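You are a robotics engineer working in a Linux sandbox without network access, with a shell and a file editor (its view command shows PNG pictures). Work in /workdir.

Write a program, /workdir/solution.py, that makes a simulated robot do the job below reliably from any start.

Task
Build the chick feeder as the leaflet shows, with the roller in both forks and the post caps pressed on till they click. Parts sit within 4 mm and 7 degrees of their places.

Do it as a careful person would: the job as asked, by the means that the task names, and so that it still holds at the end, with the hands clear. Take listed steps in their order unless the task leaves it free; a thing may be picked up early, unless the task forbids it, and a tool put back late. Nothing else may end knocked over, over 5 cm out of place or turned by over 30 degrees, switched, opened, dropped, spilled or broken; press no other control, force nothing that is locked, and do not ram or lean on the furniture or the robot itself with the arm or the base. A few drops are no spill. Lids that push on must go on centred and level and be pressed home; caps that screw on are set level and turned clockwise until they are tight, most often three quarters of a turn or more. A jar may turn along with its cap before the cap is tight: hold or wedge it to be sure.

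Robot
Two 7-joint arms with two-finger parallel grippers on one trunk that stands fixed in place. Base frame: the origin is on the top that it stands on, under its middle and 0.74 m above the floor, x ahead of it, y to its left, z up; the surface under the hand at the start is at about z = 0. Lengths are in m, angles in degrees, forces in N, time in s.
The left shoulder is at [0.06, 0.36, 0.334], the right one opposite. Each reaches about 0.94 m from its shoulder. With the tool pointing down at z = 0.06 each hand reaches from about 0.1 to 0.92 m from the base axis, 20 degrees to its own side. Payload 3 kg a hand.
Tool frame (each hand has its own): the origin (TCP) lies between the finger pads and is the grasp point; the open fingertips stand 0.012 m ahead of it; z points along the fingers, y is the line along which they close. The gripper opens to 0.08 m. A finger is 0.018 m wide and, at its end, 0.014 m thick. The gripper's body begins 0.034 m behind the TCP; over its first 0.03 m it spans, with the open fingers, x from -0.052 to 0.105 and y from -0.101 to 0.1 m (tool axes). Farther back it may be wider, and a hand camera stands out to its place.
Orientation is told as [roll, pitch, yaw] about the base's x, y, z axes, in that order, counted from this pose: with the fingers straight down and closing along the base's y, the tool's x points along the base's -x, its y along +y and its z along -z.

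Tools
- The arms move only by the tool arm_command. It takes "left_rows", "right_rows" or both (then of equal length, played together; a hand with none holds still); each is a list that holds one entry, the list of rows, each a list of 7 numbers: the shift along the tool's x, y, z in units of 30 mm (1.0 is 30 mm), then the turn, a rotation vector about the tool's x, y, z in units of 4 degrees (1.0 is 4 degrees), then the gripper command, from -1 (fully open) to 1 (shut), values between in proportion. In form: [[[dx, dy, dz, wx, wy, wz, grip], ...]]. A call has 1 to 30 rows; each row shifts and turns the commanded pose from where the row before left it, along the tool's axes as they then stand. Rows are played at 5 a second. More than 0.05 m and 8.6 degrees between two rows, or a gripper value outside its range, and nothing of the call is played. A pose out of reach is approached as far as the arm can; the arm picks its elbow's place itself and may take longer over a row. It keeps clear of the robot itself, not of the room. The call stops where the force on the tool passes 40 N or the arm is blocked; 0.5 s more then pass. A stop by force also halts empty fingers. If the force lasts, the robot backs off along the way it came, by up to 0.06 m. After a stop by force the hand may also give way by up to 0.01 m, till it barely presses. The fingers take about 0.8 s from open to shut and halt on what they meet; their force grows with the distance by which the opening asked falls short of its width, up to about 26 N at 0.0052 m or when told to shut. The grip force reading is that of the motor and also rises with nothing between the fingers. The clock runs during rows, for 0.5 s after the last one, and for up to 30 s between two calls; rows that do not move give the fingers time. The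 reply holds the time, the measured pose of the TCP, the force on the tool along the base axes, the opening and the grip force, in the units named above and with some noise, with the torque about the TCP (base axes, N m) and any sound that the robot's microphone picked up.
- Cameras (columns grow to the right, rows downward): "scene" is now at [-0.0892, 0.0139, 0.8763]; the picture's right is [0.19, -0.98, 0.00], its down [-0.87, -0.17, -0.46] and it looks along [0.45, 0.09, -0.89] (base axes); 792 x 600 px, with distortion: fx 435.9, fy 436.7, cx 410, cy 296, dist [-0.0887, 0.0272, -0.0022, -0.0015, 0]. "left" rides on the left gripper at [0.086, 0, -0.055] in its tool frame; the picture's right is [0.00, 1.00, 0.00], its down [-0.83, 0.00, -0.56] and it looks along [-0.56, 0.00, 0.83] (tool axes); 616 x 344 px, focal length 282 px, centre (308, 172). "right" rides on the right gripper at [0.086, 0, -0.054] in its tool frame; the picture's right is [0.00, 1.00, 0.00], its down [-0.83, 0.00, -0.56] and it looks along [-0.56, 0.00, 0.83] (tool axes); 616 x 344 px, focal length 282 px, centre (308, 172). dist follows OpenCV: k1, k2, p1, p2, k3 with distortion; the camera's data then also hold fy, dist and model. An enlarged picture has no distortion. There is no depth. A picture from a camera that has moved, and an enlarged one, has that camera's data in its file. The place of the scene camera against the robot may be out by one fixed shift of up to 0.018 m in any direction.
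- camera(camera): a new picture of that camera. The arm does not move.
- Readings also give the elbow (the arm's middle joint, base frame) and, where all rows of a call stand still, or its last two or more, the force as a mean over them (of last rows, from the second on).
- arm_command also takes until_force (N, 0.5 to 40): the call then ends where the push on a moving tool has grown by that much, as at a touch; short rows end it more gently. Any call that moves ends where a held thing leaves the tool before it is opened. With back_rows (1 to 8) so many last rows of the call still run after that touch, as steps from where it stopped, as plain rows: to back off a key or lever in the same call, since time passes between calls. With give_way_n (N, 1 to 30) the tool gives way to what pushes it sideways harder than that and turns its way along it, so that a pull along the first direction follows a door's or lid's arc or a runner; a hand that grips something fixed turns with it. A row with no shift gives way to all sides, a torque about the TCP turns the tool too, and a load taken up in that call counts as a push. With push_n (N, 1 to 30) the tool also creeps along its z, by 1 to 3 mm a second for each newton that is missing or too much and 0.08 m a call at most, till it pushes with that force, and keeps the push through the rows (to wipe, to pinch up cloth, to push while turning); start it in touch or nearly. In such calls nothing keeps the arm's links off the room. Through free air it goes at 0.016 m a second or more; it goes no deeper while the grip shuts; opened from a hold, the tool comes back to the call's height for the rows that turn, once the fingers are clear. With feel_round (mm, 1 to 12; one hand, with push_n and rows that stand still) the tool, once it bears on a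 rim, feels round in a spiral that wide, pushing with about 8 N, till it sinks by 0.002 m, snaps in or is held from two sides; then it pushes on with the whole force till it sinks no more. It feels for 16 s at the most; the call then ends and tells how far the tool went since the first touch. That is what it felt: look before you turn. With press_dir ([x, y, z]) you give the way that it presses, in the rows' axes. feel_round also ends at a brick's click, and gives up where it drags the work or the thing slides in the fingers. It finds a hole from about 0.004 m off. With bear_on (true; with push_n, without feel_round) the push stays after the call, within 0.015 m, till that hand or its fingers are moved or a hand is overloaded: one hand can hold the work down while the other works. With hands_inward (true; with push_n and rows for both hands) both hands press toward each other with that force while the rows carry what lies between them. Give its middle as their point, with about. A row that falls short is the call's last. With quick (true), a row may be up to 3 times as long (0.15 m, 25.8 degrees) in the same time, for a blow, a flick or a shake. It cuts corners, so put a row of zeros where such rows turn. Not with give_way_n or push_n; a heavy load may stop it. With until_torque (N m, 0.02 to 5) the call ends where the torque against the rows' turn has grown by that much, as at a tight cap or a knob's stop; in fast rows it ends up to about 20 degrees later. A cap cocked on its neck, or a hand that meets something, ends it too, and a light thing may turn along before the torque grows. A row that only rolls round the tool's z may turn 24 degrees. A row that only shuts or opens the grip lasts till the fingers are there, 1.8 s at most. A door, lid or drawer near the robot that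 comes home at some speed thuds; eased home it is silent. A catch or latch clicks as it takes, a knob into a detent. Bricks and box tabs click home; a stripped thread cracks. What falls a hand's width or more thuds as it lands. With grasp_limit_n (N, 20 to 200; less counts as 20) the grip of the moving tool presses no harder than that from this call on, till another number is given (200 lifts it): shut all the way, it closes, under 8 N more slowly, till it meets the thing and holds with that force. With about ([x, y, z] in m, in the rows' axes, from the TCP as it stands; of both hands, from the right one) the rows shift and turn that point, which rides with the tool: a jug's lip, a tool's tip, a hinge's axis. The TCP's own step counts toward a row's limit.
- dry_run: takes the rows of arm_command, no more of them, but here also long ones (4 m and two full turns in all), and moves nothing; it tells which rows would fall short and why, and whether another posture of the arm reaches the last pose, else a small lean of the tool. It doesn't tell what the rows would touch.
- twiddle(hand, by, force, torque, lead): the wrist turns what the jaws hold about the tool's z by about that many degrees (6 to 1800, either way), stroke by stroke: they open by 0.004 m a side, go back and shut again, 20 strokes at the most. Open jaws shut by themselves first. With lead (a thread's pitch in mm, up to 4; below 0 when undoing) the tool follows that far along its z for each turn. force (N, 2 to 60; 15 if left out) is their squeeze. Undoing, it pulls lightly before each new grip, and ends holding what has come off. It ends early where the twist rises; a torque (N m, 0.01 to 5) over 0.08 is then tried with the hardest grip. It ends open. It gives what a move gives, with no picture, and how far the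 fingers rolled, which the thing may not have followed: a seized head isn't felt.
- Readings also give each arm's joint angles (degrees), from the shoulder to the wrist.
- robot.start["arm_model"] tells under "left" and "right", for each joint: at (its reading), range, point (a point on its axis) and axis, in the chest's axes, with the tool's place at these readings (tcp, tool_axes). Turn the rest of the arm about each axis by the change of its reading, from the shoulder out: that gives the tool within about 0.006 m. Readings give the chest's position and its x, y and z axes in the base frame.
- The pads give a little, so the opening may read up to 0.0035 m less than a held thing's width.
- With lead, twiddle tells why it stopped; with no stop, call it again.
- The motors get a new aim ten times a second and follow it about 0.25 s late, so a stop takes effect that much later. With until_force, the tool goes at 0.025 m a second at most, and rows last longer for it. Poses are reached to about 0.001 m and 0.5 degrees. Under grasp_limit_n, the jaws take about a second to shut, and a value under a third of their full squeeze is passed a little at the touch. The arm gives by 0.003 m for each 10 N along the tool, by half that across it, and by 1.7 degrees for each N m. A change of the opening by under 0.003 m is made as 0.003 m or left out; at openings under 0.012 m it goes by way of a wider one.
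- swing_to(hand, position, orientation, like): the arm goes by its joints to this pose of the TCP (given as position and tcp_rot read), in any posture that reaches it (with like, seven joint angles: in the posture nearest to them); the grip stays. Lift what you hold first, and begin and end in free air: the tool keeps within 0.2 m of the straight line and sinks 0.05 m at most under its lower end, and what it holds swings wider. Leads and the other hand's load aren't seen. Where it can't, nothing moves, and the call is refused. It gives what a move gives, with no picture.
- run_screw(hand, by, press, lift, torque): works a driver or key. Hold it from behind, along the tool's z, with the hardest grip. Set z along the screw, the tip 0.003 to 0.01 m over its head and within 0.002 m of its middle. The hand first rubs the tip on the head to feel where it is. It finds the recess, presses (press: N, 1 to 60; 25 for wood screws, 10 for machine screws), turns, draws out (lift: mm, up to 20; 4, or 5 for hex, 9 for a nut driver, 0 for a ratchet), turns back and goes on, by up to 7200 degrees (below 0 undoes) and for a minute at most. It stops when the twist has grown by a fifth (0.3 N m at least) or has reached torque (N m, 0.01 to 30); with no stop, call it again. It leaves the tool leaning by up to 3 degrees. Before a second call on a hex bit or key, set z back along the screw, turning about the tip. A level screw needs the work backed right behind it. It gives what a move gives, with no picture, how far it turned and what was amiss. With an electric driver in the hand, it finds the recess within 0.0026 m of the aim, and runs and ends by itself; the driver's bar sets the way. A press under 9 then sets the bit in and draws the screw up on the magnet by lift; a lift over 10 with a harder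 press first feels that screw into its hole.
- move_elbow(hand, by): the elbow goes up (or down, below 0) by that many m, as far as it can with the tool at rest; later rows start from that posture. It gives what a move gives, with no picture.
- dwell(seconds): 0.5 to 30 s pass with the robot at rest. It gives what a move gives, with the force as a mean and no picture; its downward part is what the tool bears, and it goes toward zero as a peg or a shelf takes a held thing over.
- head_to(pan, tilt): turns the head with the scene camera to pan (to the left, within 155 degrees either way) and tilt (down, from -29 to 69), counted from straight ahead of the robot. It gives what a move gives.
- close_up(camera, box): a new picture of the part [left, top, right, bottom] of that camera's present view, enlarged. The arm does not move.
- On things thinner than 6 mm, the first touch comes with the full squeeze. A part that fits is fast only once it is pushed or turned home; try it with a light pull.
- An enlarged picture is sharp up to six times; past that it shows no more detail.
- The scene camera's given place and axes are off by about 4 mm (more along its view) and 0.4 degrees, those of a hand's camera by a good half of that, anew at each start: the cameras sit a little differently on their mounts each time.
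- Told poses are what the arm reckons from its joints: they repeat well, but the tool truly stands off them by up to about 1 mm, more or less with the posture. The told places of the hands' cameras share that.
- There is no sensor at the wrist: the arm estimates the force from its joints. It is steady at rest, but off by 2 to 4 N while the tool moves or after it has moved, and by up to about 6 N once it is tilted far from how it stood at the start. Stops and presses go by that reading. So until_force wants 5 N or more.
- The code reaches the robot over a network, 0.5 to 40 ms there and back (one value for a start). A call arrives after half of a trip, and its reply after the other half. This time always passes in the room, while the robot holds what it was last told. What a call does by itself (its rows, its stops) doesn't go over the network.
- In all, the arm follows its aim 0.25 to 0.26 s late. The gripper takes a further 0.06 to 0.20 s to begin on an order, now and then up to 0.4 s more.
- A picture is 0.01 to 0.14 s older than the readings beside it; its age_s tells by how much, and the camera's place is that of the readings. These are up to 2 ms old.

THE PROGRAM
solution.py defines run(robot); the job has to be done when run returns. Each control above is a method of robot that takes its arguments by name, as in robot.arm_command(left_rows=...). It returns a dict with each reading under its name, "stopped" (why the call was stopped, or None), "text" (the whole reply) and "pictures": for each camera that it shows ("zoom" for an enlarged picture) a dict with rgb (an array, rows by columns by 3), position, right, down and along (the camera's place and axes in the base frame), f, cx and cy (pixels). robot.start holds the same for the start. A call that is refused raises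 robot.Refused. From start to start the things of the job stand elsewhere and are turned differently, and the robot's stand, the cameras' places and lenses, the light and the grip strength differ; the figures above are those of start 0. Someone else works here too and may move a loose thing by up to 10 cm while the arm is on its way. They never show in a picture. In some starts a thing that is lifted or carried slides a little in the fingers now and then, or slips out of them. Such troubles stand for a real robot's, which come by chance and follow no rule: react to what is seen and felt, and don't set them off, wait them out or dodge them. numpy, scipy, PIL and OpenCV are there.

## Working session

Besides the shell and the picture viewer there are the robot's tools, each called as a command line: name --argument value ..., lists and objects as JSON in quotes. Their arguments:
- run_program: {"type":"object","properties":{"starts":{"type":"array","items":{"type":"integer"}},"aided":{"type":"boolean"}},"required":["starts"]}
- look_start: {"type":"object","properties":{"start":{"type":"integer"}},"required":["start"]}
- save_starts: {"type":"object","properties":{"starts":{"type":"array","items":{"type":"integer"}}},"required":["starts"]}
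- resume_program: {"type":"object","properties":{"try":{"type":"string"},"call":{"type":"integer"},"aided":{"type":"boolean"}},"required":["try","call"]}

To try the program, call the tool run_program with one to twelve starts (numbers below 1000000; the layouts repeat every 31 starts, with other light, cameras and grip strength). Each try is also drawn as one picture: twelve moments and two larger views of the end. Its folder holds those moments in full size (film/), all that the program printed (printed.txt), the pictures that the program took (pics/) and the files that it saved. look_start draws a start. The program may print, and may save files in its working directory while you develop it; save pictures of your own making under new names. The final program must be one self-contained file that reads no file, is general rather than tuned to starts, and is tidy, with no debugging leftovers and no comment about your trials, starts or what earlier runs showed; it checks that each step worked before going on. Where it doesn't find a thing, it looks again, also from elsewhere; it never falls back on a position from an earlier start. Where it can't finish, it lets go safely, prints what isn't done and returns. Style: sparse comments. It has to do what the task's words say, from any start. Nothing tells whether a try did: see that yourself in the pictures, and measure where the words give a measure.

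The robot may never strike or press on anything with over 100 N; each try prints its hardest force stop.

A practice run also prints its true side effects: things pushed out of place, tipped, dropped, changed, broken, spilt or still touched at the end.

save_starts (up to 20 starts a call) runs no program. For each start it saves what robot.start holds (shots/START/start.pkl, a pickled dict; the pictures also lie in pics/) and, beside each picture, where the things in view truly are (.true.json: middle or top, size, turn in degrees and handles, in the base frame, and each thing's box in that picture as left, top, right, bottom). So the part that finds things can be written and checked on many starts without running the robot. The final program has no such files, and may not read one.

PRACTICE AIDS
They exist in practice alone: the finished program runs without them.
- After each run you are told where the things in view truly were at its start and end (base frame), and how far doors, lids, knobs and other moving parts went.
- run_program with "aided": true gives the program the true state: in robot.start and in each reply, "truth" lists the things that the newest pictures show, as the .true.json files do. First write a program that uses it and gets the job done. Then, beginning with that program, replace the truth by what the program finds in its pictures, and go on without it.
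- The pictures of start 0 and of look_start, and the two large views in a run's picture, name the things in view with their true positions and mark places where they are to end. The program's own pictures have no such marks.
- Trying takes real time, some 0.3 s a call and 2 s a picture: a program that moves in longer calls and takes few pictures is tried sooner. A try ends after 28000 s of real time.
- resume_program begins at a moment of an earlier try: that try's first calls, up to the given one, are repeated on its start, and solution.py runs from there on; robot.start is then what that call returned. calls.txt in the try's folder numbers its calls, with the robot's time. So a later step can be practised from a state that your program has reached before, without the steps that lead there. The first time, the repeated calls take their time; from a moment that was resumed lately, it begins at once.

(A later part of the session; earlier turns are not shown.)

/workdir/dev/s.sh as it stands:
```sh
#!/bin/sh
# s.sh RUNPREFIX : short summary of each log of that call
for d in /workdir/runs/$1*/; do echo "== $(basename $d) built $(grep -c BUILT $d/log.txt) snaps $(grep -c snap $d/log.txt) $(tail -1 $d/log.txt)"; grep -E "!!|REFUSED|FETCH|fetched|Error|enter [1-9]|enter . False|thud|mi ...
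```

run_program --starts '[65,82,67,70,71,72,73,74,75,76,77,78]' --aided true

```text
start 65: the program ran to its end; ended at 565 s after 449 calls; force stops 0; side effects: none; picture: runs/034_start65/film.png
truly, at the start (base frame, m): feed trough middle [0.117, -0.047, 0.02], turned -100.0 degrees; wire hoop middle [0.365, -0.299, 0.052], turned -90.0 degrees; wire hoop middle [0.365, -0.343, 0.052], turned -90.0 degrees; wire hoop middle [0.365, -0.387, 0.052], turned -90.0 degrees; wire hoop middle [0.365, -0.431, 0.052], turned -90.0 degrees; wire hoop middle [0.365, -0.475, 0.052], turned -90.0 degrees; trough divider middle [0.23, -0.3, 0.033], turned -90.0 degrees; forked post middle [0.325, 0.33, 0.076], turned -90.0 degrees; trough divider middle [0.23, -0.35, 0.033], turned -90.0 degrees; forked post middle [0.325, 0.255, 0.076], turned -90.0 degrees; guard roller middle [0.2, 0.185, 0.017], turned -174.0 degrees; post cap middle [0.032, -0.153, 0.009], turned 172.0 degrees; post cap middle [0.474, -0.249, 0.009], turned 128.0 degrees; leaflet middle [0.615, -0.127, 0.133], turned -90.0 degrees; feeder base middle [0.335, -0.06, 0.019], turned -90.0 degrees
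truly, at the end (base frame, m): feed trough middle [0.335, -0.06, 0.051], turned -90.0 degrees; wire hoop middle [0.335, -0.157, 0.064], turned -90.0 degrees; wire hoop middle [0.336, -0.108, 0.064], turned -90.0 degrees; wire hoop middle [0.335, 0.034, 0.064], turned -90.0 degrees; wire hoop middle [0.335, -0.058, 0.064], turned -90.0 degrees; wire hoop middle [0.336, -0.012, 0.064], turned -90.0 degrees; trough divider middle [0.335, -0.084, 0.063], turned -90.0 degrees; forked post middle [0.335, 0.083, 0.087], turned -90.0 degrees; trough divider middle [0.335, -0.036, 0.063], turned -90.0 degrees; forked post middle [0.335, -0.203, 0.087], turned -90.0 degrees; guard roller middle [0.336, -0.06, 0.136], turned 90.0 degrees; post cap middle [0.335, 0.083, 0.16], turned 0.0 degrees; post cap middle [0.335, -0.203, 0.16], turned 91.0 degrees
The feeder is built.

start 82: the program ran to its end; ended at 570 s after 458 calls; force stops 0; side effects: none; picture: runs/034_start82/film.png
truly, at the start (base frame, m): feed trough middle [0.134, 0.087, 0.02], turned 104.0 degrees; wire hoop middle [0.415, -0.15, 0.052], turned -90.0 degrees; wire hoop middle [0.415, -0.194, 0.052], turned -90.0 degrees; wire hoop middle [0.415, -0.238, 0.052], turned -90.0 degrees; wire hoop middle [0.415, -0.282, 0.052], turned -90.0 degrees; wire hoop middle [0.415, -0.326, 0.052], turned -90.0 degrees; trough divider middle [0.28, -0.15, 0.033], turned -90.0 degrees; forked post middle [0.375, 0.48, 0.076], turned -90.0 degrees; trough divider middle [0.28, -0.2, 0.033], turned -90.0 degrees; forked post middle [0.375, 0.405, 0.076], turned -90.0 degrees; guard roller middle [0.34, 0.335, 0.017], turned 0.0 degrees; post cap middle [0.236, -0.021, 0.009], turned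 57.0 degrees; post cap middle [0.31, -0.278, 0.009], turned 20.0 degrees; leaflet middle [0.615, 0.076, 0.133], turned -99.0 degrees; feeder base middle [0.385, 0.09, 0.019], turned -90.0 degrees
truly, at the end (base frame, m): feed trough middle [0.385, 0.09, 0.051], turned 90.0 degrees; wire hoop middle [0.385, -0.006, 0.064], turned -90.0 degrees; wire hoop middle [0.385, 0.042, 0.064], turned -90.0 degrees; wire hoop middle [0.386, 0.088, 0.064], turned -90.0 degrees; wire hoop middle [0.386, 0.14, 0.064], turned -90.0 degrees; wire hoop middle [0.385, 0.187, 0.064], turned -90.0 degrees; trough divider middle [0.385, 0.065, 0.063], turned -90.0 degrees; forked post middle [0.385, -0.053, 0.087], turned 90.0 degrees; trough divider middle [0.385, 0.114, 0.063], turned -90.0 degrees; forked post middle [0.385, 0.233, 0.087], turned -90.0 degrees; guard roller middle [0.385, 0.091, 0.136], turned -90.0 degrees; post cap middle [0.385, 0.233, 0.16], turned 91.0 degrees; post cap middle [0.385, -0.053, 0.16], turned 1.0 degrees
The feeder is built.

start 67: the program ran to its end; ended at 645 s after 523 calls; force stops 0; side effects: none; picture: runs/034_start67/film.png
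truly, at the start (base frame, m): feed trough middle [0.136, 0.05, 0.02], turned -66.0 degrees; wire hoop middle [0.365, -0.249, 0.052], turned -90.0 degrees; wire hoop middle [0.365, -0.293, 0.052], turned -90.0 degrees; wire hoop middle [0.365, -0.337, 0.052], turned -90.0 degrees; wire hoop middle [0.365, -0.381, 0.052], turned -90.0 degrees; wire hoop middle [0.365, -0.425, 0.052], turned -90.0 degrees; trough divider middle [0.23, -0.25, 0.033], turned -90.0 degrees; forked post middle [0.325, 0.38, 0.076], turned -90.0 degrees; trough divider middle [0.23, -0.3, 0.033], turned -90.0 degrees; forked post middle [0.325, 0.305, 0.076], turned -90.0 degrees; guard roller middle [0.29, 0.235, 0.017], turned 0.0 degrees; post cap middle [0.198, -0.386, 0.009], turned -67.0 degrees; post cap middle [0.173, -0.188, 0.009], turned -108.0 degrees; leaflet middle [0.555, -0.045, 0.133], turned -83.0 degrees; feeder base middle [0.335, -0.01, 0.019], turned -90.0 degrees
truly, at the end (base frame, m): feed trough middle [0.335, -0.01, 0.051], turned -90.0 degrees; wire hoop middle [0.336, -0.106, 0.064], turned -90.0 degrees; wire hoop middle [0.335, -0.058, 0.064], turned -90.0 degrees; wire hoop middle [0.336, -0.01, 0.064], turned -90.0 degrees; wire hoop middle [0.335, 0.085, 0.064], turned -90.0 degrees; wire hoop middle [0.335, 0.036, 0.064], turned -90.0 degrees; trough divider middle [0.335, -0.035, 0.063], turned -90.0 degrees; forked post middle [0.335, 0.133, 0.087], turned -90.0 degrees; trough divider middle [0.336, 0.013, 0.063], turned -90.0 degrees; forked post middle [0.336, -0.153, 0.087], turned -90.0 degrees; guard roller middle [0.336, -0.009, 0.136], turned -90.0 degrees; post cap middle [0.335, 0.133, 0.16], turned -90.0 degrees; post cap middle [0.336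, -0.153, 0.16], turned -90.0 degrees
The feeder is built.

start 70: the program ran to its end; ended at 683 s after 541 calls; force stops 0; side effects: none; picture: runs/034_start70/film.png
truly, at the start (base frame, m): feed trough middle [0.187, 0.125, 0.02], turned -119.0 degrees; wire hoop middle [0.415, -0.15, 0.052], turned -90.0 degrees; wire hoop middle [0.415, -0.194, 0.052], turned -90.0 degrees; wire hoop middle [0.415, -0.238, 0.052], turned -90.0 degrees; wire hoop middle [0.415, -0.282, 0.052], turned -90.0 degrees; wire hoop middle [0.415, -0.326, 0.052], turned -90.0 degrees; trough divider middle [0.28, -0.15, 0.033], turned -90.0 degrees; forked post middle [0.375, 0.48, 0.076], turned -90.0 degrees; trough divider middle [0.28, -0.2, 0.033], turned -90.0 degrees; forked post middle [0.375, 0.405, 0.076], turned -90.0 degrees; guard roller middle [0.525, 0.197, 0.013], turned -82.0 degrees; post cap middle [0.62, -0.265, 0.009], turned 53.0 degrees; post cap middle [0.263, -0.417, 0.009], turned 110.0 degrees; leaflet middle [0.676, 0.087, 0.133], turned -90.0 degrees; feeder base middle [0.385, 0.09, 0.019], turned -90.0 degrees
truly, at the end (base frame, m): feed trough middle [0.384, 0.091, 0.051], turned 90.0 degrees; wire hoop middle [0.385, -0.008, 0.064], turned -90.0 degrees; wire hoop middle [0.385, 0.042, 0.064], turned -90.0 degrees; wire hoop middle [0.385, 0.09, 0.064], turned -90.0 degrees; wire hoop middle [0.385, 0.138, 0.064], turned -90.0 degrees; wire hoop middle [0.385, 0.186, 0.064], turned -90.0 degrees; trough divider middle [0.385, 0.067, 0.063], turned -90.0 degrees; forked post middle [0.385, -0.053, 0.087], turned 90.0 degrees; trough divider middle [0.384, 0.115, 0.063], turned -90.0 degrees; forked post middle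 [0.385, 0.233, 0.087], turned -90.0 degrees; guard roller middle [0.385, 0.09, 0.136], turned -90.0 degrees; post cap middle [0.385, -0.054, 0.16], turned 90.0 degrees; post cap middle [0.385, 0.234, 0.16], turned 90.0 degrees
The feeder is built.

start 71: the program ran to its end; ended at 756 s after 574 calls; force stops 0; side effects: none; picture: runs/034_start71/film.png
truly, at the start (base frame, m): feed trough middle [0.172, 0.001, 0.02], turned 102.0 degrees; wire hoop middle [0.415, -0.199, 0.052], turned -90.0 degrees; wire hoop middle [0.415, -0.243, 0.052], turned -90.0 degrees; wire hoop middle [0.415, -0.287, 0.052], turned -90.0 degrees; wire hoop middle [0.415, -0.331, 0.052], turned -90.0 degrees; wire hoop middle [0.415, -0.375, 0.052], turned -90.0 degrees; trough divider middle [0.28, -0.2, 0.033], turned -90.0 degrees; forked post middle [0.375, 0.43, 0.076], turned -90.0 degrees; trough divider middle [0.28, -0.25, 0.033], turned -90.0 degrees; forked post middle [0.375, 0.355, 0.076], turned -90.0 degrees; guard roller middle [0.34, 0.285, 0.017], turned 0.0 degrees; post cap middle [0.064, -0.072, 0.009], turned 33.0 degrees; post cap middle [0.245, -0.428, 0.009], turned -100.0 degrees; leaflet middle [0.653, -0.063, 0.133], turned -97.0 degrees; feeder base middle [0.385, 0.04, 0.019], turned -90.0 degrees
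truly, at the end (base frame, m): feed trough middle [0.385, 0.04, 0.051], turned 90.0 degrees; wire hoop middle [0.386, -0.056, 0.064], turned -91.0 degrees; wire hoop middle [0.386, -0.01, 0.064], turned -90.0 degrees; wire hoop middle [0.385, 0.04, 0.064], turned -90.0 degrees; wire hoop middle [0.386, 0.088, 0.064], turned -90.0 degrees; wire hoop middle [0.385, 0.135, 0.064], turned -90.0 degrees; trough divider middle [0.385, 0.015, 0.063], turned -90.0 degrees; forked post middle [0.385, 0.183, 0.087], turned -90.0 degrees; trough divider middle [0.385, 0.063, 0.063], turned -90.0 degrees; forked post middle [0.386, -0.103, 0.087], turned -90.0 degrees; guard roller middle [0.386, 0.041, 0.136], turned -90.0 degrees; post cap middle [0.386, -0.103, 0.16], turned 90.0 degrees; post cap middle [0.385, 0.183, 0.16], turned -180.0 degrees
The feeder is built.

start 72: the program ran to its end; ended at 582 s after 460 calls; force stops 0; side effects: none; picture: runs/034_start72/film.png
truly, at the start (base frame, m): feed trough middle [0.22, 0.02, 0.02], turned 98.0 degrees; wire hoop middle [0.415, -0.15, 0.052], turned -90.0 degrees; wire hoop middle [0.415, -0.194, 0.052], turned -90.0 degrees; wire hoop middle [0.415, -0.238, 0.052], turned -90.0 degrees; wire hoop middle [0.415, -0.282, 0.052], turned -90.0 degrees; wire hoop middle [0.415, -0.326, 0.052], turned -90.0 degrees; trough divider middle [0.28, -0.15, 0.033], turned -90.0 degrees; forked post middle [0.375, 0.48, 0.076], turned -90.0 degrees; trough divider middle [0.28, -0.2, 0.033], turned -90.0 degrees; forked post middle [0.375, 0.405, 0.076], turned -90.0 degrees; guard roller middle [0.34, 0.335, 0.017], turned 0.0 degrees; post cap middle [0.432, -0.395, 0.009], turned -67.0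 degrees; post cap middle [0.143, -0.221, 0.009], turned 146.0 degrees; leaflet middle [0.652, 0.006, 0.133], turned -81.0 degrees; feeder base middle [0.385, 0.09, 0.019], turned -90.0 degrees
truly, at the end (base frame, m): feed trough middle [0.385, 0.089, 0.051], turned 90.0 degrees; wire hoop middle [0.386, -0.006, 0.064], turned -90.0 degrees; wire hoop middle [0.385, 0.042, 0.064], turned -90.0 degrees; wire hoop middle [0.385, 0.089, 0.064], turned -90.0 degrees; wire hoop middle [0.386, 0.136, 0.064], turned -90.0 degrees; wire hoop middle [0.386, 0.185, 0.064], turned -90.0 degrees; trough divider middle [0.386, 0.065, 0.063], turned -90.0 degrees; forked post middle [0.385, -0.053, 0.087], turned 90.0 degrees; trough divider middle [0.386, 0.113, 0.063], turned -90.0 degrees; forked post middle [0.386, 0.233, 0.087], turned -90.0 degrees; guard roller middle [0.385, 0.092, 0.136], turned -90.0 degrees; post cap middle [0.385, -0.052, 0.16], turned 0.0 degrees; post cap middle [0.386, 0.233, 0.16], turned 90.0 degrees
The feeder is built.

start 73: the program ran to its end; ended at 535 s after 440 calls; force stops 0; side effects: none; picture: runs/034_start73/film.png
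truly, at the start (base frame, m): feed trough middle [0.175, 0.051, 0.02], turned -118.0 degrees; wire hoop middle [0.415, -0.249, 0.052], turned -90.0 degrees; wire hoop middle [0.415, -0.293, 0.052], turned -90.0 degrees; wire hoop middle [0.415, -0.337, 0.052], turned -90.0 degrees; wire hoop middle [0.415, -0.381, 0.052], turned -90.0 degrees; wire hoop middle [0.415, -0.425, 0.052], turned -90.0 degrees; trough divider middle [0.28, -0.25, 0.033], turned -90.0 degrees; forked post middle [0.375, 0.38, 0.076], turned -90.0 degrees; trough divider middle [0.28, -0.3, 0.033], turned -90.0 degrees; forked post middle [0.375, 0.305, 0.076], turned -90.0 degrees; guard roller middle [0.34, 0.235, 0.017], turned 0.0 degrees; post cap middle [0.161, -0.245, 0.009], turned -11.0 degrees; post cap middle [0.525, -0.137, 0.009], turned -32.0 degrees; leaflet middle [0.686, 0.025, 0.133], turned -87.0 degrees; feeder base middle [0.385, -0.01, 0.019], turned -90.0 degrees
truly, at the end (base frame, m): feed trough middle [0.385, -0.01, 0.051], turned -90.0 degrees; wire hoop middle [0.385, -0.104, 0.064], turned -90.0 degrees; wire hoop middle [0.386, -0.058, 0.064], turned -90.0 degrees; wire hoop middle [0.386, -0.008, 0.064], turned -90.0 degrees; wire hoop middle [0.385, 0.086, 0.064], turned -90.0 degrees; wire hoop middle [0.385, 0.038, 0.064], turned -90.0 degrees; trough divider middle [0.386, -0.034, 0.063], turned -90.0 degrees; forked post middle [0.385, 0.134, 0.087], turned -90.0 degrees; trough divider middle [0.386, 0.014, 0.063], turned -90.0 degrees; forked post middle [0.385, -0.153, 0.087], turned -90.0 degrees; guard roller middle [0.385, -0.007, 0.136], turned -90.0 degrees; post cap middle [0.385, 0.134, 0.16], turned -90.0 degrees; post cap middle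 [0.385, -0.153, 0.16], turned 0.0 degrees
The feeder is built.

start 74: the program ran to its end; ended at 555 s after 453 calls; force stops 0; side effects: none; picture: runs/034_start74/film.png
truly, at the start (base frame, m): feed trough middle [0.116, 0.03, 0.02], turned 80.0 degrees; wire hoop middle [0.415, -0.15, 0.052], turned -90.0 degrees; wire hoop middle [0.415, -0.194, 0.052], turned -90.0 degrees; wire hoop middle [0.415, -0.238, 0.052], turned -90.0 degrees; wire hoop middle [0.415, -0.282, 0.052], turned -90.0 degrees; wire hoop middle [0.415, -0.326, 0.052], turned -90.0 degrees; trough divider middle [0.28, -0.15, 0.033], turned -90.0 degrees; forked post middle [0.375, 0.48, 0.076], turned -90.0 degrees; trough divider middle [0.28, -0.2, 0.033], turned -90.0 degrees; forked post middle [0.375, 0.405, 0.076], turned -90.0 degrees; guard roller middle [0.34, 0.335, 0.017], turned 0.0 degrees; post cap middle [0.317, -0.278, 0.009], turned 115.0 degrees; post cap middle [0.22, -0.019, 0.009], turned 33.0 degrees; leaflet middle [0.621, -0.003, 0.133], turned -85.0 degrees; feeder base middle [0.385, 0.09, 0.019], turned -90.0 degrees
truly, at the end (base frame, m): feed trough middle [0.384, 0.091, 0.051], turned 90.0 degrees; wire hoop middle [0.384, 0.042, 0.064], turned -90.0 degrees; wire hoop middle [0.385, -0.005, 0.064], turned -90.0 degrees; wire hoop middle [0.385, 0.09, 0.064], turned -90.0 degrees; wire hoop middle [0.384, 0.139, 0.064], turned -90.0 degrees; wire hoop middle [0.385, 0.185, 0.064], turned -90.0 degrees; trough divider middle [0.385, 0.067, 0.063], turned -90.0 degrees; forked post middle [0.384, -0.053, 0.087], turned 90.0 degrees; trough divider middle [0.384, 0.115, 0.063], turned -90.0 degrees; forked post middle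 [0.385, 0.232, 0.087], turned -90.0 degrees; guard roller middle [0.385, 0.089, 0.136], turned -90.0 degrees; post cap middle [0.384, -0.053, 0.16], turned 90.0 degrees; post cap middle [0.385, 0.23, 0.16], turned 0.0 degrees
The feeder is built.

start 75: the program ran to its end; ended at 655 s after 487 calls; force stops 0; side effects: none; picture: runs/034_start75/film.png
truly, at the start (base frame, m): feed trough middle [0.24, -0.21, 0.02], turned -90.0 degrees; wire hoop middle [0.415, -0.449, 0.052], turned -90.0 degrees; wire hoop middle [0.415, -0.493, 0.052], turned -90.0 degrees; wire hoop middle [0.415, -0.537, 0.052], turned -90.0 degrees; wire hoop middle [0.415, -0.581, 0.052], turned -90.0 degrees; wire hoop middle [0.415, -0.625, 0.052], turned -90.0 degrees; trough divider middle [0.28, -0.45, 0.033], turned -90.0 degrees; forked post middle [0.375, 0.18, 0.076], turned -90.0 degrees; trough divider middle [0.28, -0.5, 0.033], turned -90.0 degrees; forked post middle [0.375, 0.105, 0.076], turned -90.0 degrees; guard roller middle [0.127, -0.142, 0.013], turned 87.0 degrees; leaflet middle [0.608, -0.16, 0.133], turned -77.0 degrees; feeder base middle [0.385, -0.21, 0.019], turned -90.0 degrees
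truly, at the end (base frame, m): feed trough middle [0.384, -0.209, 0.051], turned -90.0 degrees; wire hoop middle [0.385, -0.306, 0.064], turned -90.0 degrees; wire hoop middle [0.385, -0.258, 0.064], turned -91.0 degrees; wire hoop middle [0.386, -0.208, 0.064], turned -90.0 degrees; wire hoop middle [0.385, -0.162, 0.064], turned -90.0 degrees; wire hoop middle [0.385, -0.114, 0.064], turned 90.0 degrees; trough divider middle [0.384, -0.185, 0.063], turned -90.0 degrees; forked post middle [0.385, -0.067, 0.087], turned -90.0 degrees; trough divider middle [0.384, -0.233, 0.063], turned -90.0 degrees; forked post middle [0.385, -0.353, 0.087], turned -90.0 degrees; guard roller middle [0.385, -0.211, 0.136], turned 90.0 degrees; post cap middle [0.385, -0.353, 0.16], turned -90.0 degrees; post cap middle [0.385, -0.066, 0.16], turned 0.0 degrees
The feeder is built.

start 76: the program ran to its end; ended at 727 s after 553 calls; force stops 0; side effects: none; picture: runs/034_start76/film.png
truly, at the start (base frame, m): feed trough middle [0.131, -0.134, 0.02], turned 74.0 degrees; wire hoop middle [0.415, -0.05, 0.052], turned -90.0 degrees; wire hoop middle [0.415, -0.094, 0.052], turned -90.0 degrees; wire hoop middle [0.415, -0.138, 0.052], turned -90.0 degrees; wire hoop middle [0.415, -0.182, 0.052], turned -90.0 degrees; wire hoop middle [0.415, -0.226, 0.052], turned -90.0 degrees; trough divider middle [0.28, -0.05, 0.033], turned -90.0 degrees; forked post middle [0.375, 0.58, 0.076], turned -90.0 degrees; trough divider middle [0.28, -0.1, 0.033], turned -90.0 degrees; forked post middle [0.375, 0.505, 0.076], turned -90.0 degrees; guard roller middle [0.253, 0.259, 0.013], turned -99.0 degrees; post cap middle [0.187, 0.047, 0.009],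 turned -146.0 degrees; post cap middle [0.253, -0.258, 0.009], turned -18.0 degrees; leaflet middle [0.625, 0.213, 0.133], turned -77.0 degrees; feeder base middle [0.385, 0.19, 0.019], turned -90.0 degrees
truly, at the end (base frame, m): feed trough middle [0.386, 0.19, 0.051], turned 90.0 degrees; wire hoop middle [0.385, 0.096, 0.064], turned -90.0 degrees; wire hoop middle [0.386, 0.144, 0.064], turned -90.0 degrees; wire hoop middle [0.386, 0.238, 0.064], turned -90.0 degrees; wire hoop middle [0.385, 0.19, 0.064], turned -90.0 degrees; wire hoop middle [0.386, 0.286, 0.064], turned -91.0 degrees; trough divider middle [0.386, 0.166, 0.063], turned -90.0 degrees; forked post middle [0.386, 0.047, 0.087], turned 90.0 degrees; trough divider middle [0.387, 0.214, 0.063], turned -90.0 degrees; forked post middle [0.386, 0.333, 0.087], turned -90.0 degrees; guard roller middle [0.386, 0.19, 0.136], turned 90.0 degrees; post cap middle [0.386, 0.047, 0.16], turned 180.0 degrees; post cap middle [0.386, 0.333, 0.16], turned -1.0 degrees
The feeder is built.

start 77: the program ran to its end; ended at 554 s after 456 calls; force stops 0; side effects: none; picture: runs/034_start77/film.png
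truly, at the start (base frame, m): feed trough middle [0.146, -0.172, 0.02], turned 29.0 degrees; wire hoop middle [0.415, -0.35, 0.052], turned -90.0 degrees; wire hoop middle [0.415, -0.394, 0.052], turned -90.0 degrees; wire hoop middle [0.415, -0.438, 0.052], turned -90.0 degrees; wire hoop middle [0.415, -0.482, 0.052], turned -90.0 degrees; wire hoop middle [0.415, -0.526, 0.052], turned -90.0 degrees; trough divider middle [0.28, -0.35, 0.033], turned -90.0 degrees; forked post middle [0.375, 0.28, 0.076], turned -90.0 degrees; trough divider middle [0.28, -0.4, 0.033], turned -90.0 degrees; forked post middle [0.375, 0.205, 0.076], turned -90.0 degrees; guard roller middle [0.172, 0.158, 0.013], turned -102.0 degrees; post cap middle [0.479, -0.591, 0.009], turned -51.0 degrees; post cap middle [0.604, -0.416, 0.009], turned 118.0 degrees; leaflet middle [0.67, -0.135, 0.133], turned -86.0 degrees; feeder base middle [0.385, -0.11, 0.019], turned -90.0 degrees
truly, at the end (base frame, m): feed trough middle [0.386, -0.111, 0.051], turned 90.0 degrees; wire hoop middle [0.385, -0.206, 0.064], turned -90.0 degrees; wire hoop middle [0.385, -0.014, 0.064], turned -90.0 degrees; wire hoop middle [0.385, -0.158, 0.064], turned -90.0 degrees; wire hoop middle [0.385, -0.112, 0.064], turned -90.0 degrees; wire hoop middle [0.385, -0.062, 0.064], turned -90.0 degrees; trough divider middle [0.386, -0.135, 0.063], turned -90.0 degrees; forked post middle [0.385, 0.033, 0.087], turned -90.0 degrees; trough divider middle [0.386, -0.087, 0.063], turned -90.0 degrees; forked post middle [0.385, -0.254, 0.087], turned -90.0 degrees; guard roller middle [0.385, -0.108, 0.136], turned -90.0 degrees; post cap middle [0.385, -0.254, 0.16], turned 0.0 degrees; post cap middle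 [0.385, 0.033, 0.16], turned -180.0 degrees
The feeder is built.

start 78: the program ran to its end; ended at 829 s after 311 calls; force stops 0; side effects: none; picture: runs/034_start78/film.png
truly, at the start (base frame, m): feed trough middle [0.168, -0.089, 0.02], turned 76.0 degrees; wire hoop middle [0.365, -0.299, 0.052], turned -90.0 degrees; wire hoop middle [0.365, -0.343, 0.052], turned -90.0 degrees; wire hoop middle [0.365, -0.387, 0.052], turned -90.0 degrees; wire hoop middle [0.365, -0.431, 0.052], turned -90.0 degrees; wire hoop middle [0.365, -0.475, 0.052], turned -90.0 degrees; trough divider middle [0.23, -0.3, 0.033], turned -90.0 degrees; forked post middle [0.325, 0.33, 0.076], turned -90.0 degrees; trough divider middle [0.23, -0.35, 0.033], turned -90.0 degrees; forked post middle [0.325, 0.255, 0.076], turned -90.0 degrees; guard roller middle [0.086, 0.143, 0.013], turned -27.0 degrees; post cap middle [0.184, -0.254, 0.009], turned 155.0 degrees; leaflet middle [0.604, -0.128, 0.133], turned -99.0 degrees; feeder base middle [0.335, -0.06, 0.019], turned -90.0 degrees
truly, at the end (base frame, m): feed trough middle [0.295, -0.078, 0.058], turned 88.0 degrees; wire hoop middle [0.365, -0.299, 0.052], turned -90.0 degrees; wire hoop middle [0.365, -0.343, 0.052], turned -90.0 degrees; wire hoop middle [0.365, -0.387, 0.052], turned -90.0 degrees; wire hoop middle [0.365, -0.431, 0.052], turned -90.0 degrees; wire hoop middle [0.365, -0.475, 0.052], turned -90.0 degrees; trough divider middle [0.23, -0.3, 0.033], turned -90.0 degrees; forked post middle [0.325, 0.33, 0.076], turned -90.0 degrees; trough divider middle [0.23, -0.35, 0.033], turned -90.0 degrees; forked post middle [0.325, 0.255, 0.076], turned -90.0 degrees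; guard roller middle [0.086, 0.143, 0.013], turned -27.0 degrees; post cap middle [0.15, -0.16, 0.009], turned 155.0 degrees; post cap middle [0.252, -0.495, 0.009], turned -96.0 degrees
Stopped: no trough was found that can be taken.
Not done: trough, divider, divider, hoop, hoop, hoop, hoop, hoop, post, post, roller, cap, cap.
```

```bash
cd /workdir; dev/s.sh 034; grep -n "" runs/034_start78/log.txt | cut -c1-200 | grep -v "arm_c . {'until_force': [87]" | sed -n 1,70p
```

```text
== 034_start65 built 13 snaps 2 END t=565 calls 449 real 823 cpu 81
 #416 REFUSED swing_to {'hand': 'left', 'position': [0.03282116016489036, -0.1541730144825741, 0.10192048132139
 !! Refusal the left arm cannot swing there: it found no way there; nothing moved
== 034_start67 built 13 snaps 2 END t=645 calls 523 real 869 cpu 92
 enter 0 False -2.0
 enter 1 True -4.6
      2 !! Trouble the hand does not get to the cap
== 034_start70 built 13 snaps 2 END t=683 calls 541 real 937 cpu 110
 FETCH roller [524.2 196.5 15.0][0.0 0.0 97.7]
 fetched True [630.8 520.3 13.9][0.1 0.2 98.0]
 !! Moved the trough has been moved
 !! Dropped the trough slipped out of the fingers
 !! Trouble the trough was not gripped well
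== 034_start71 built 13 snaps 2 END t=756 calls 574 real 1034 cpu 141
 FETCH cap [64.3 -72.9 0.0][0.0 0.0 122.4]
 !! Trouble the cap was not gripped well
 FETCH cap [64.2 -72.8 -0.5][-0.2 -0.2 123.1]
 !! Trouble the cap was not gripped well
 FETCH cap [63.8 -74.4 -0.5][0.0 -0.1 124.1]
 !! Moved the cap has been moved
 enter 1 True -5.9
 !! Trouble the hand does not get to the cap
== 034_start72 built 13 snaps 2 END t=582 calls 460 real 799 cpu 75
 enter 0 False -2.1
 enter 1 True -23.3
== 034_start73 built 13 snaps 2 END t=535 calls 440 real 749 cpu 71
== 034_start74 built 13 snaps 2 END t=554 calls 453 real 812 cpu 73
== 034_start75 built 13 snaps 2 END t=655 calls 487 real 939 cpu 114
 FETCH cap [93.4 -531.4 0.0][0.0 0.0 -100.5]
 fetched True [590.8 -520.6 -0.2][-0.0 0.1 -10.5]
 !! Dropped the post slipped out of the fingers
== 034_start76 built 13 snaps 2 END t=727 calls 553 real 1023 cpu 139
 FETCH roller [253.7 258.8 15.0][0.0 0.0 80.6]
 !! Blocked there is no clear way for the left arm
 FETCH roller [253.9 259.7 14.7][0.1 -0.5 80.7]
 !! Blocked there is no clear way for the left arm
 FETCH roller [253.7 259.2 14.2][0.1 -0.1 80.8]
 !! Blocked there is no clear way for the left arm
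 enter 1 True -6.4
== 034_start77 built 13 snaps 2 END t=554 calls 456 real 781 cpu 69
== 034_start78 built 0 snaps 0 END t=829 calls 311 real 1157 cpu 386
 FETCH cap [183.7 -254.3 0.0][0.0 0.0 155.2]
 fetched False [183.7 -254.3 0.0][0.0 0.0 155.2]
 !! Dropped the trough slipped out of the fingers
 REVIEWED t=210 pic 36 [('divider', '[229 -349 4]'), ('divider', '[229 -299 4]'), ('post', '[324 330 3]'), ('po
 FETCH cap [183.7 -254.3 0.0][0.0 0.0 155.2]
 fetched True [150.3 -160.7 -0.2][-0.0 0.1 155.0]
 !! Trouble no trough was found that can be taken
 REVIEWED t=343 pic 55 [('divider', '[229 -349 4]'), ('divider', '[229 -299 4]'), ('post', '[324 330 3]'), ('po
 !! Trouble no trough was found that can be taken
 REVIEWED t=435 pic 71 [('divider', '[229 -349 4]'), ('divider', '[229 -299 4]'), ('post', '[324 330 3]'), ('po
== 034_start82 built 13 snaps 2 END t=570 calls 458 real 821 cpu 74
1:  #13 t=31 swing l {} [533.4 128.2 346.7] F [-1.9, 0.1, 0.4] w 0.08  ['posture off 9: [7.0, 1.1, 24.9, 114.3, -17.5, 74.7, -91.1] vs [ -2.   1.  34. 114. -18.  75. -91.]']
2:SURVEY t=82 base [334.9 -59.9 37.8][0.0 0.0 90.0] ['t', 'd', 'd', 'h', 'h', 'h', 'h', 'h', 'p', 'p', 'r', 'c', 'c'] {'left': '[-0.9 2.6 4.7][-0.0 -0.1 -0.0]', 'right': '[1.9 -0.7 -6.6][-0.1 -0.0 -0.
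3:FETCH cap [183.7 -254.3 0.0][0.0 0.0 155.2]
4:  fetched False [183.7 -254.3 0.0][0.0 0.0 155.2]
5:#34 t=82 PICK trough left cost 1.6 tool [0.0 0.0 26.0][0.0 -0.0 180.0] part [168.3 -88.6 0.0][0.0 0.0 76.3]
6:  sight pic 16 0.75 0.68 [-0.36 -0.25 -0.40][-0.11 -0.14 -0.04] err[-0.1 0.2 -0.4] tilt 0
7:  sight pic 17 0.79 0.67 [-0.00 -0.01 -0.27][-0.07 0.08 0.01] err[-0.1 0.2 -0.7] tilt 0
9:  sight pic 18 0.72 0.67 [0.11 0.06 0.06][0.03 -0.09 -0.04] err[-0.0 0.3 -0.6] tilt 0
10:  held [55.9] hold vs nominal [-0.18 0.08 0.30][-0.18 -0.02 0.09]
11:  #48 t=124 swing l {} [319.7 -64.9 149.0] F [-1.9, 0.8, 1.6] w 0.0022 stopped (left hand): the held thing left the tool; the commanded pose is now the measured one 
12:  !! Dropped the trough slipped out of the fingers
13:  REVIEWED t=210 pic 36 [('divider', '[229 -349 4]'), ('divider', '[229 -299 4]'), ('post', '[324 330 3]'), ('post', '[325 255 3]'), ('roller', '[86 143 15]'), ('cap', '[184 -254 0]'), ('cap', '[25
14:FETCH cap [183.7 -254.3 0.0][0.0 0.0 155.2]
15:#82 t=210 PICK cap left cost 9.5 tool [-0.0 -13.0 16.9][0.0 -15.0 90.0] part [183.7 -254.3 0.0][0.0 0.0 155.2]
16:  sight pic 36 0.85 0.86 [-0.61 -0.13 -0.29][0.09 -0.02 0.11] err[-0.9 -0.4 -0.3] tilt 0
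17:  sight pic 37 0.72 0.83 [0.18 0.05 0.15][0.06 -0.06 -0.13] err[-0.7 -0.4 -0.1] tilt 0
19:  sight pic 38 0.86 0.80 [0.03 -0.17 -0.14][-0.08 -0.03 -0.12] err[-0.7 -0.5 -0.3] tilt 0
20:  held [33.0] hold vs nominal [0.33 0.10 0.06][-0.22 0.01 -0.20]
21:  #100 t=253 arm_c l {'until_force': 6} [155.6 -149.2 16.9] F [0.1, -0.7, -0.1] w 0.033 stopped in row 22 (left hand): the force on the tool changed by as much as was asked; the commanded  
22:  fetched True [150.3 -160.7 -0.2][-0.0 0.1 155.0]
23:  !! Trouble no trough was found that can be taken
24:  REVIEWED t=343 pic 55 [('divider', '[229 -349 4]'), ('divider', '[229 -299 4]'), ('post', '[324 330 3]'), ('post', '[325 255 3]'), ('roller', '[86 143 15]'), ('cap', '[150 -161 -0]'), ('cap', '[2
25:  !! Trouble no trough was found that can be taken
26:  REVIEWED t=435 pic 71 [('divider', '[229 -349 4]'), ('divider', '[229 -299 4]'), ('post', '[324 330 3]'), ('post', '[325 255 3]'), ('roller', '[86 143 15]'), ('cap', '[150 -161 -0]'), ('cap', '[2
27:  !! Trouble no trough was found that can be taken
28:  REVIEWED t=529 pic 87 [('divider', '[229 -349 4]'), ('divider', '[229 -299 4]'), ('post', '[324 330 3]'), ('post', '[325 255 3]'), ('roller', '[86 143 15]'), ('cap', '[150 -161 -0]'), ('cap', '[2
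29:  !! Trouble no trough was found that can be taken
30:  REVIEWED t=626 pic 103 [('divider', '[229 -349 4]'), ('divider', '[229 -299 4]'), ('post', '[324 330 3]'), ('post', '[325 255 3]'), ('roller', '[86 143 15]'), ('cap', '[150 -161 -0]'), ('cap', '[
31:  !! Trouble no trough was found that can be taken
32:  REVIEWED t=721 pic 119 [('divider', '[229 -349 4]'), ('divider', '[229 -299 4]'), ('post', '[324 330 3]'), ('post', '[325 255 3]'), ('roller', '[86 143 15]'), ('cap', '[150 -161 -0]'), ('cap', '[
33:  !! Trouble no trough was found that can be taken
34:  REVIEWED t=819 pic 135 [('divider', '[229 -349 4]'), ('divider', '[229 -299 4]'), ('post', '[324 330 3]'), ('post', '[325 255 3]'), ('roller', '[86 143 15]'), ('cap', '[150 -161 -0]'), ('cap', '[
35:  !! Trouble no trough was found that can be taken
36:END t=829 calls 311 real 1157 cpu 386
```

View /workdir/runs/034_start78/film.png

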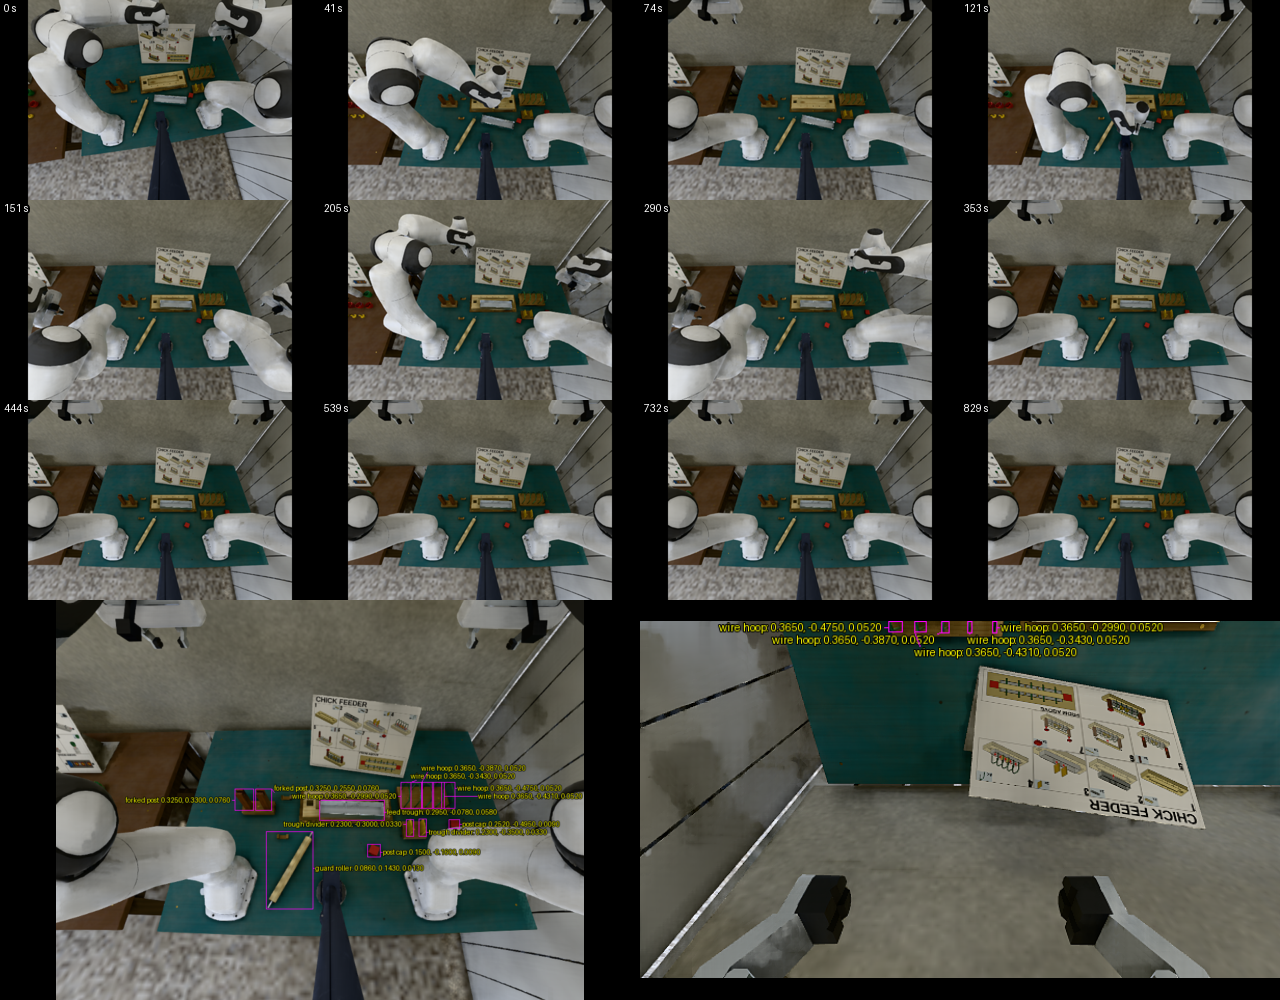

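```bash
cd /workdir; for s in 70 75; do echo "== $s"; grep -n "" runs/034_start$s/log.txt | cut -c1-190 | grep -B4 -A14 -m1 "Dropped" | grep -v "until_force': [87]"; done;  echo == 71; grep -n "" runs/034_start71/log.txt | cut -c1-190 | sed -n '2,30p'
```

```text
== 70
20:  sight pic 32 0.71 0.79 [0.06 -0.02 0.01][-0.01 -0.02 0.03] err[-0.6 -0.1 -0.4] tilt 0
21:  held [55.9] hold vs nominal [0.11 0.02 -0.23][-0.05 -0.13 -0.23]
22:  #79 t=141 swing r {} [276.0 86.5 129.8] F [-0.9, -1.3, 0.6] w 0.0135 stopped (right hand): the held thing left the tool; the commanded pose is now the measured one ['posture off 24: [46
23:  !! Dropped the trough slipped out of the fingers
24:  REVIEWED t=159 pic 41 [('divider', '[279 -149 4]'), ('divider', '[279 -200 4]'), ('post', '[375 480 3]'), ('post', '[375 405 3]'), ('roller', '[631 520 14]'), ('cap', '[262 -418 0]'), (
25:#89 t=159 PICK trough right cost 0.4 tool [0.0 0.0 26.0][0.0 -0.0 0.0] part [246.7 82.1 0.0][0.0 0.0 74.7]
26:  sight pic 41 0.60 0.50 [0.86 -2.14 0.87][0.04 -0.19 0.10] err[-3.5 0.9 -5.1] tilt 13
27:  sight pic 42 0.52 0.51 [-0.59 0.80 -1.19][0.06 -0.02 -0.06] err[-4.1 1.7 -6.3] tilt 13
29:  sight pic 43 0.46 0.50 [-0.09 0.07 -0.05][0.03 0.05 -0.02] err[-4.2 1.7 -6.4] tilt 13
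30:  !! Trouble the trough was not gripped well
31:  REVIEWED t=180 pic 51 [('divider', '[279 -149 4]'), ('divider', '[279 -200 4]'), ('post', '[375 480 3]'), ('post', '[375 405 3]'), ('roller', '[631 520 14]'), ('cap', '[262 -418 0]'), (
32:#113 t=180 PICK trough right cost 1.7 tool [0.0 0.0 26.0][0.0 -0.0 180.0] part [246.9 80.8 -0.4][-0.1 -0.2 74.7]
33:  sight pic 51 0.78 0.69 [0.28 -0.19 0.03][-0.15 0.17 -0.20] err[0.2 -0.4 -0.3] tilt 0
34:  sight pic 52 0.79 0.72 [-0.08 -0.07 -0.14][-0.06 -0.05 0.01] err[0.1 -0.4 -0.5] tilt 0
36:  sight pic 53 0.80 0.73 [0.02 0.05 0.08][0.05 -0.02 0.00] err[0.1 -0.4 -0.4] tilt 0
37:  held [55.9] hold vs nominal [-0.47 0.07 0.19][-0.16 -0.13 -0.12]
== 75
149:  sight pic 108 0.69 0.73 [-0.04 -0.01 -0.17][0.06 0.01 -0.22] err[-0.2 0.4 -0.9] tilt 0
151:  sight pic 109 0.61 0.74 [0.28 0.11 0.01][0.05 -0.07 -0.14] err[0.0 0.5 -0.9] tilt 0
152:  #313 t=439 arm_c l {} [374.6 105.4 165.8] F [2.3, -1.2, -0.4] w 0.0 stopped in row 5 (left hand): the held thing left the tool; the commanded pose is now the measured o 
153:  !! Dropped the post slipped out of the fingers
154:  REVIEWED t=445 pic 117 [('post', '[376 180 3]'), ('roller', '[127 -141 15]'), ('cap', '[168 -583 0]'), ('cap', '[591 -521 -0]'), ('post', '[376 105 3]')] missing []
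155:#323 t=445 PICK post left cost 0.5 tool [0.0 0.0 133.0][0.0 -0.0 0.0] part [375.9 105.3 3.0][0.0 0.0 -89.3]
156:  sight pic 117 0.68 0.63 [-0.38 0.28 -0.36][0.05 -0.06 0.22] err[0.4 0.5 -0.9] tilt 0
157:  sight pic 118 0.65 0.60 [0.18 -0.31 -0.44][-0.01 -0.01 0.35] err[0.6 0.2 -1.3] tilt 0
159:  sight pic 119 0.70 0.62 [0.04 0.33 0.30][0.14 0.00 -0.21] err[0.6 0.4 -1.0] tilt 0
160:  held [25.5] hold vs nominal [0.54 -0.30 -0.20][0.13 0.27 0.16]
161:  measure pic 120 sup [0.67 0.65] [67 67 67] dhold [0.39 -0.40 0.18][-0.22 -0.16 0.11] vs seat [0.06 -0.52 68.92][-0.29 -0.06 0.63] dbase [-0.03 0.26 -0.01] err[-0.1 0.4 -0.8] tilt 0
163:  measure pic 122 sup [0.66 0.56] [64 64 64] dhold [0.04 0.31 -0.01][0.16 -0.03 -0.12] vs seat [0.69 0.25 28.19][-0.33 -0.09 -0.09] dbase [0.11 -0.02 0.01] err[0.6 0.2 -0.5] tilt 0
164:  #346 t=476 arm_c l {'until_force': 6} [384.8 -352.6 165.2] F [2.2, 0.0, -0.6] w 0.0255  
165:  lower ->18.8 (entry 24) False
166:  enter 0 True -5.2
167:  #347 t=480 arm_c l {'until_force': 10} [384.6 -353.0 146.4] F [1.3, 1.0, 2.6] w 0.0255  
== 71
2:  #35 t=92 swing l {} [496.5 30.7 229.9] F [0.4, -1.0, 0.4] w 0.0801  ['posture off 10: [34.9, 4.5, 4.5, 131.6, -23.6, 37.6, -144.3] vs [  45.    5.   -5.  131.  -22.   38. -145.]']
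3:SURVEY t=96 base [384.9 40.3 37.9][-0.0 0.0 90.2] ['t', 'd', 'd', 'h', 'h', 'h', 'h', 'h', 'p', 'p', 'r', 'c', 'c'] {'left': '[-0.0 -1.2 1.5][-0.0 -0.2 0.2]', 'right': '[0.3 -0.4 -6.3][0.2
4:FETCH cap [64.3 -72.9 0.0][0.0 0.0 122.4]
5:#37 t=96 PICK cap left cost 11.6 tool [0.0 0.0 17.9][0.0 30.0 -142.0] part [64.3 -72.9 0.0][0.0 0.0 122.4]
6:  sight pic 17 0.91 0.87 [-0.23 0.03 -0.20][0.00 -0.00 0.80] err[0.1 -0.9 -0.2] tilt 0
7:  sight pic 18 0.69 0.65 [0.04 -0.02 -0.20][0.08 -0.04 -0.12] err[0.1 -0.9 -0.4] tilt 0
8:  #44 t=113 arm_c l {'until_force': 7} [64.1 -73.4 17.2] F [0.4, -1.5, 0.6] w 0.066  
9:  sight pic 19 0.63 0.66 [0.04 0.13 -0.07][0.20 0.01 0.01] err[0.2 -0.8 -0.5] tilt 0
10:  !! Trouble the cap was not gripped well
11:  REVIEWED t=125 pic 27 [('trough', '[172 1 0]'), ('divider', '[279 -249 4]'), ('divider', '[279 -200 4]'), ('post', '[373 430 3]'), ('post', '[374 355 3]'), ('roller', '[340 286 15]'), (
12:FETCH cap [64.2 -72.8 -0.5][-0.2 -0.2 123.1]
13:#60 t=125 PICK cap left cost 13.7 tool [-7.4 9.5 17.9][0.0 30.0 -142.0] part [64.2 -72.8 -0.5][-0.2 -0.2 123.1]
14:  sight pic 27 0.93 0.87 [-0.78 -1.91 0.30][-0.28 0.03 0.49] err[0.4 -0.7 -0.2] tilt 0
15:  sight pic 28 0.68 0.87 [0.10 -0.02 0.13][0.03 -0.10 0.40] err[0.5 -0.7 -0.0] tilt 0
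16:  #70 t=146 arm_c l {'until_force': 7} [59.7 -86.7 17.7] F [1.1, -1.1, -0.9] w 0.0801  
17:  sight pic 29 0.62 0.77 [0.33 0.28 -0.50][0.07 0.19 0.09] err[0.9 -0.4 -0.5] tilt 0
18:  !! Trouble the cap was not gripped well
19:  REVIEWED t=159 pic 37 [('trough', '[172 1 0]'), ('divider', '[279 -249 4]'), ('divider', '[279 -200 4]'), ('post', '[373 430 3]'), ('post', '[374 355 3]'), ('roller', '[340 286 15]'), (
20:FETCH cap [63.8 -74.4 -0.5][0.0 -0.1 124.1]
21:#86 t=159 PICK cap left cost 16.0 tool [-10.2 8.0 15.0][0.0 -0.0 -38.0] part [63.8 -74.4 -0.5][0.0 -0.1 124.1]
22:  !! Moved the cap has been moved
23:  REVIEWED t=186 pic 45 [('trough', '[172 1 0]'), ('divider', '[279 -249 4]'), ('divider', '[279 -200 4]'), ('post', '[373 430 3]'), ('post', '[374 355 3]'), ('roller', '[340 286 15]'), (
24:#101 t=186 PICK trough left cost 4.5 tool [35.0 0.0 27.9][0.0 15.0 0.0] part [172.4 1.3 0.0][0.0 0.0 -77.9]
25:  sight pic 45 0.77 0.71 [0.33 -0.61 -0.38][0.02 0.00 0.04] err[0.7 -0.3 -0.4] tilt 0
26:  sight pic 46 0.63 0.58 [0.21 -0.05 -0.40][-0.15 -0.07 -0.03] err[0.9 -0.3 -0.8] tilt 0
27:  #109 t=206 arm_c l {'until_force': 7} [179.3 -33.4 26.7] F [0.3, 0.7, 2.0] w 0.0741  
28:  sight pic 47 0.72 0.57 [-0.10 0.36 -0.47][-0.41 -0.07 0.03] err[0.7 0.2 -1.2] tilt 0
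29:  held [55.9] hold vs nominal [0.54 -0.18 -0.05][0.13 -0.06 -0.20]
30:  measure pic 48 sup [0.81 0.51] [74 74 74] dhold [0.02 -0.01 0.47][0.51 -0.08 -0.12] vs seat [0.58 0.49 95.70][0.37 -0.20 0.09] dbase [0.00 0.00 0.00] err[0.4 0.6 -0.4] tilt 0
```

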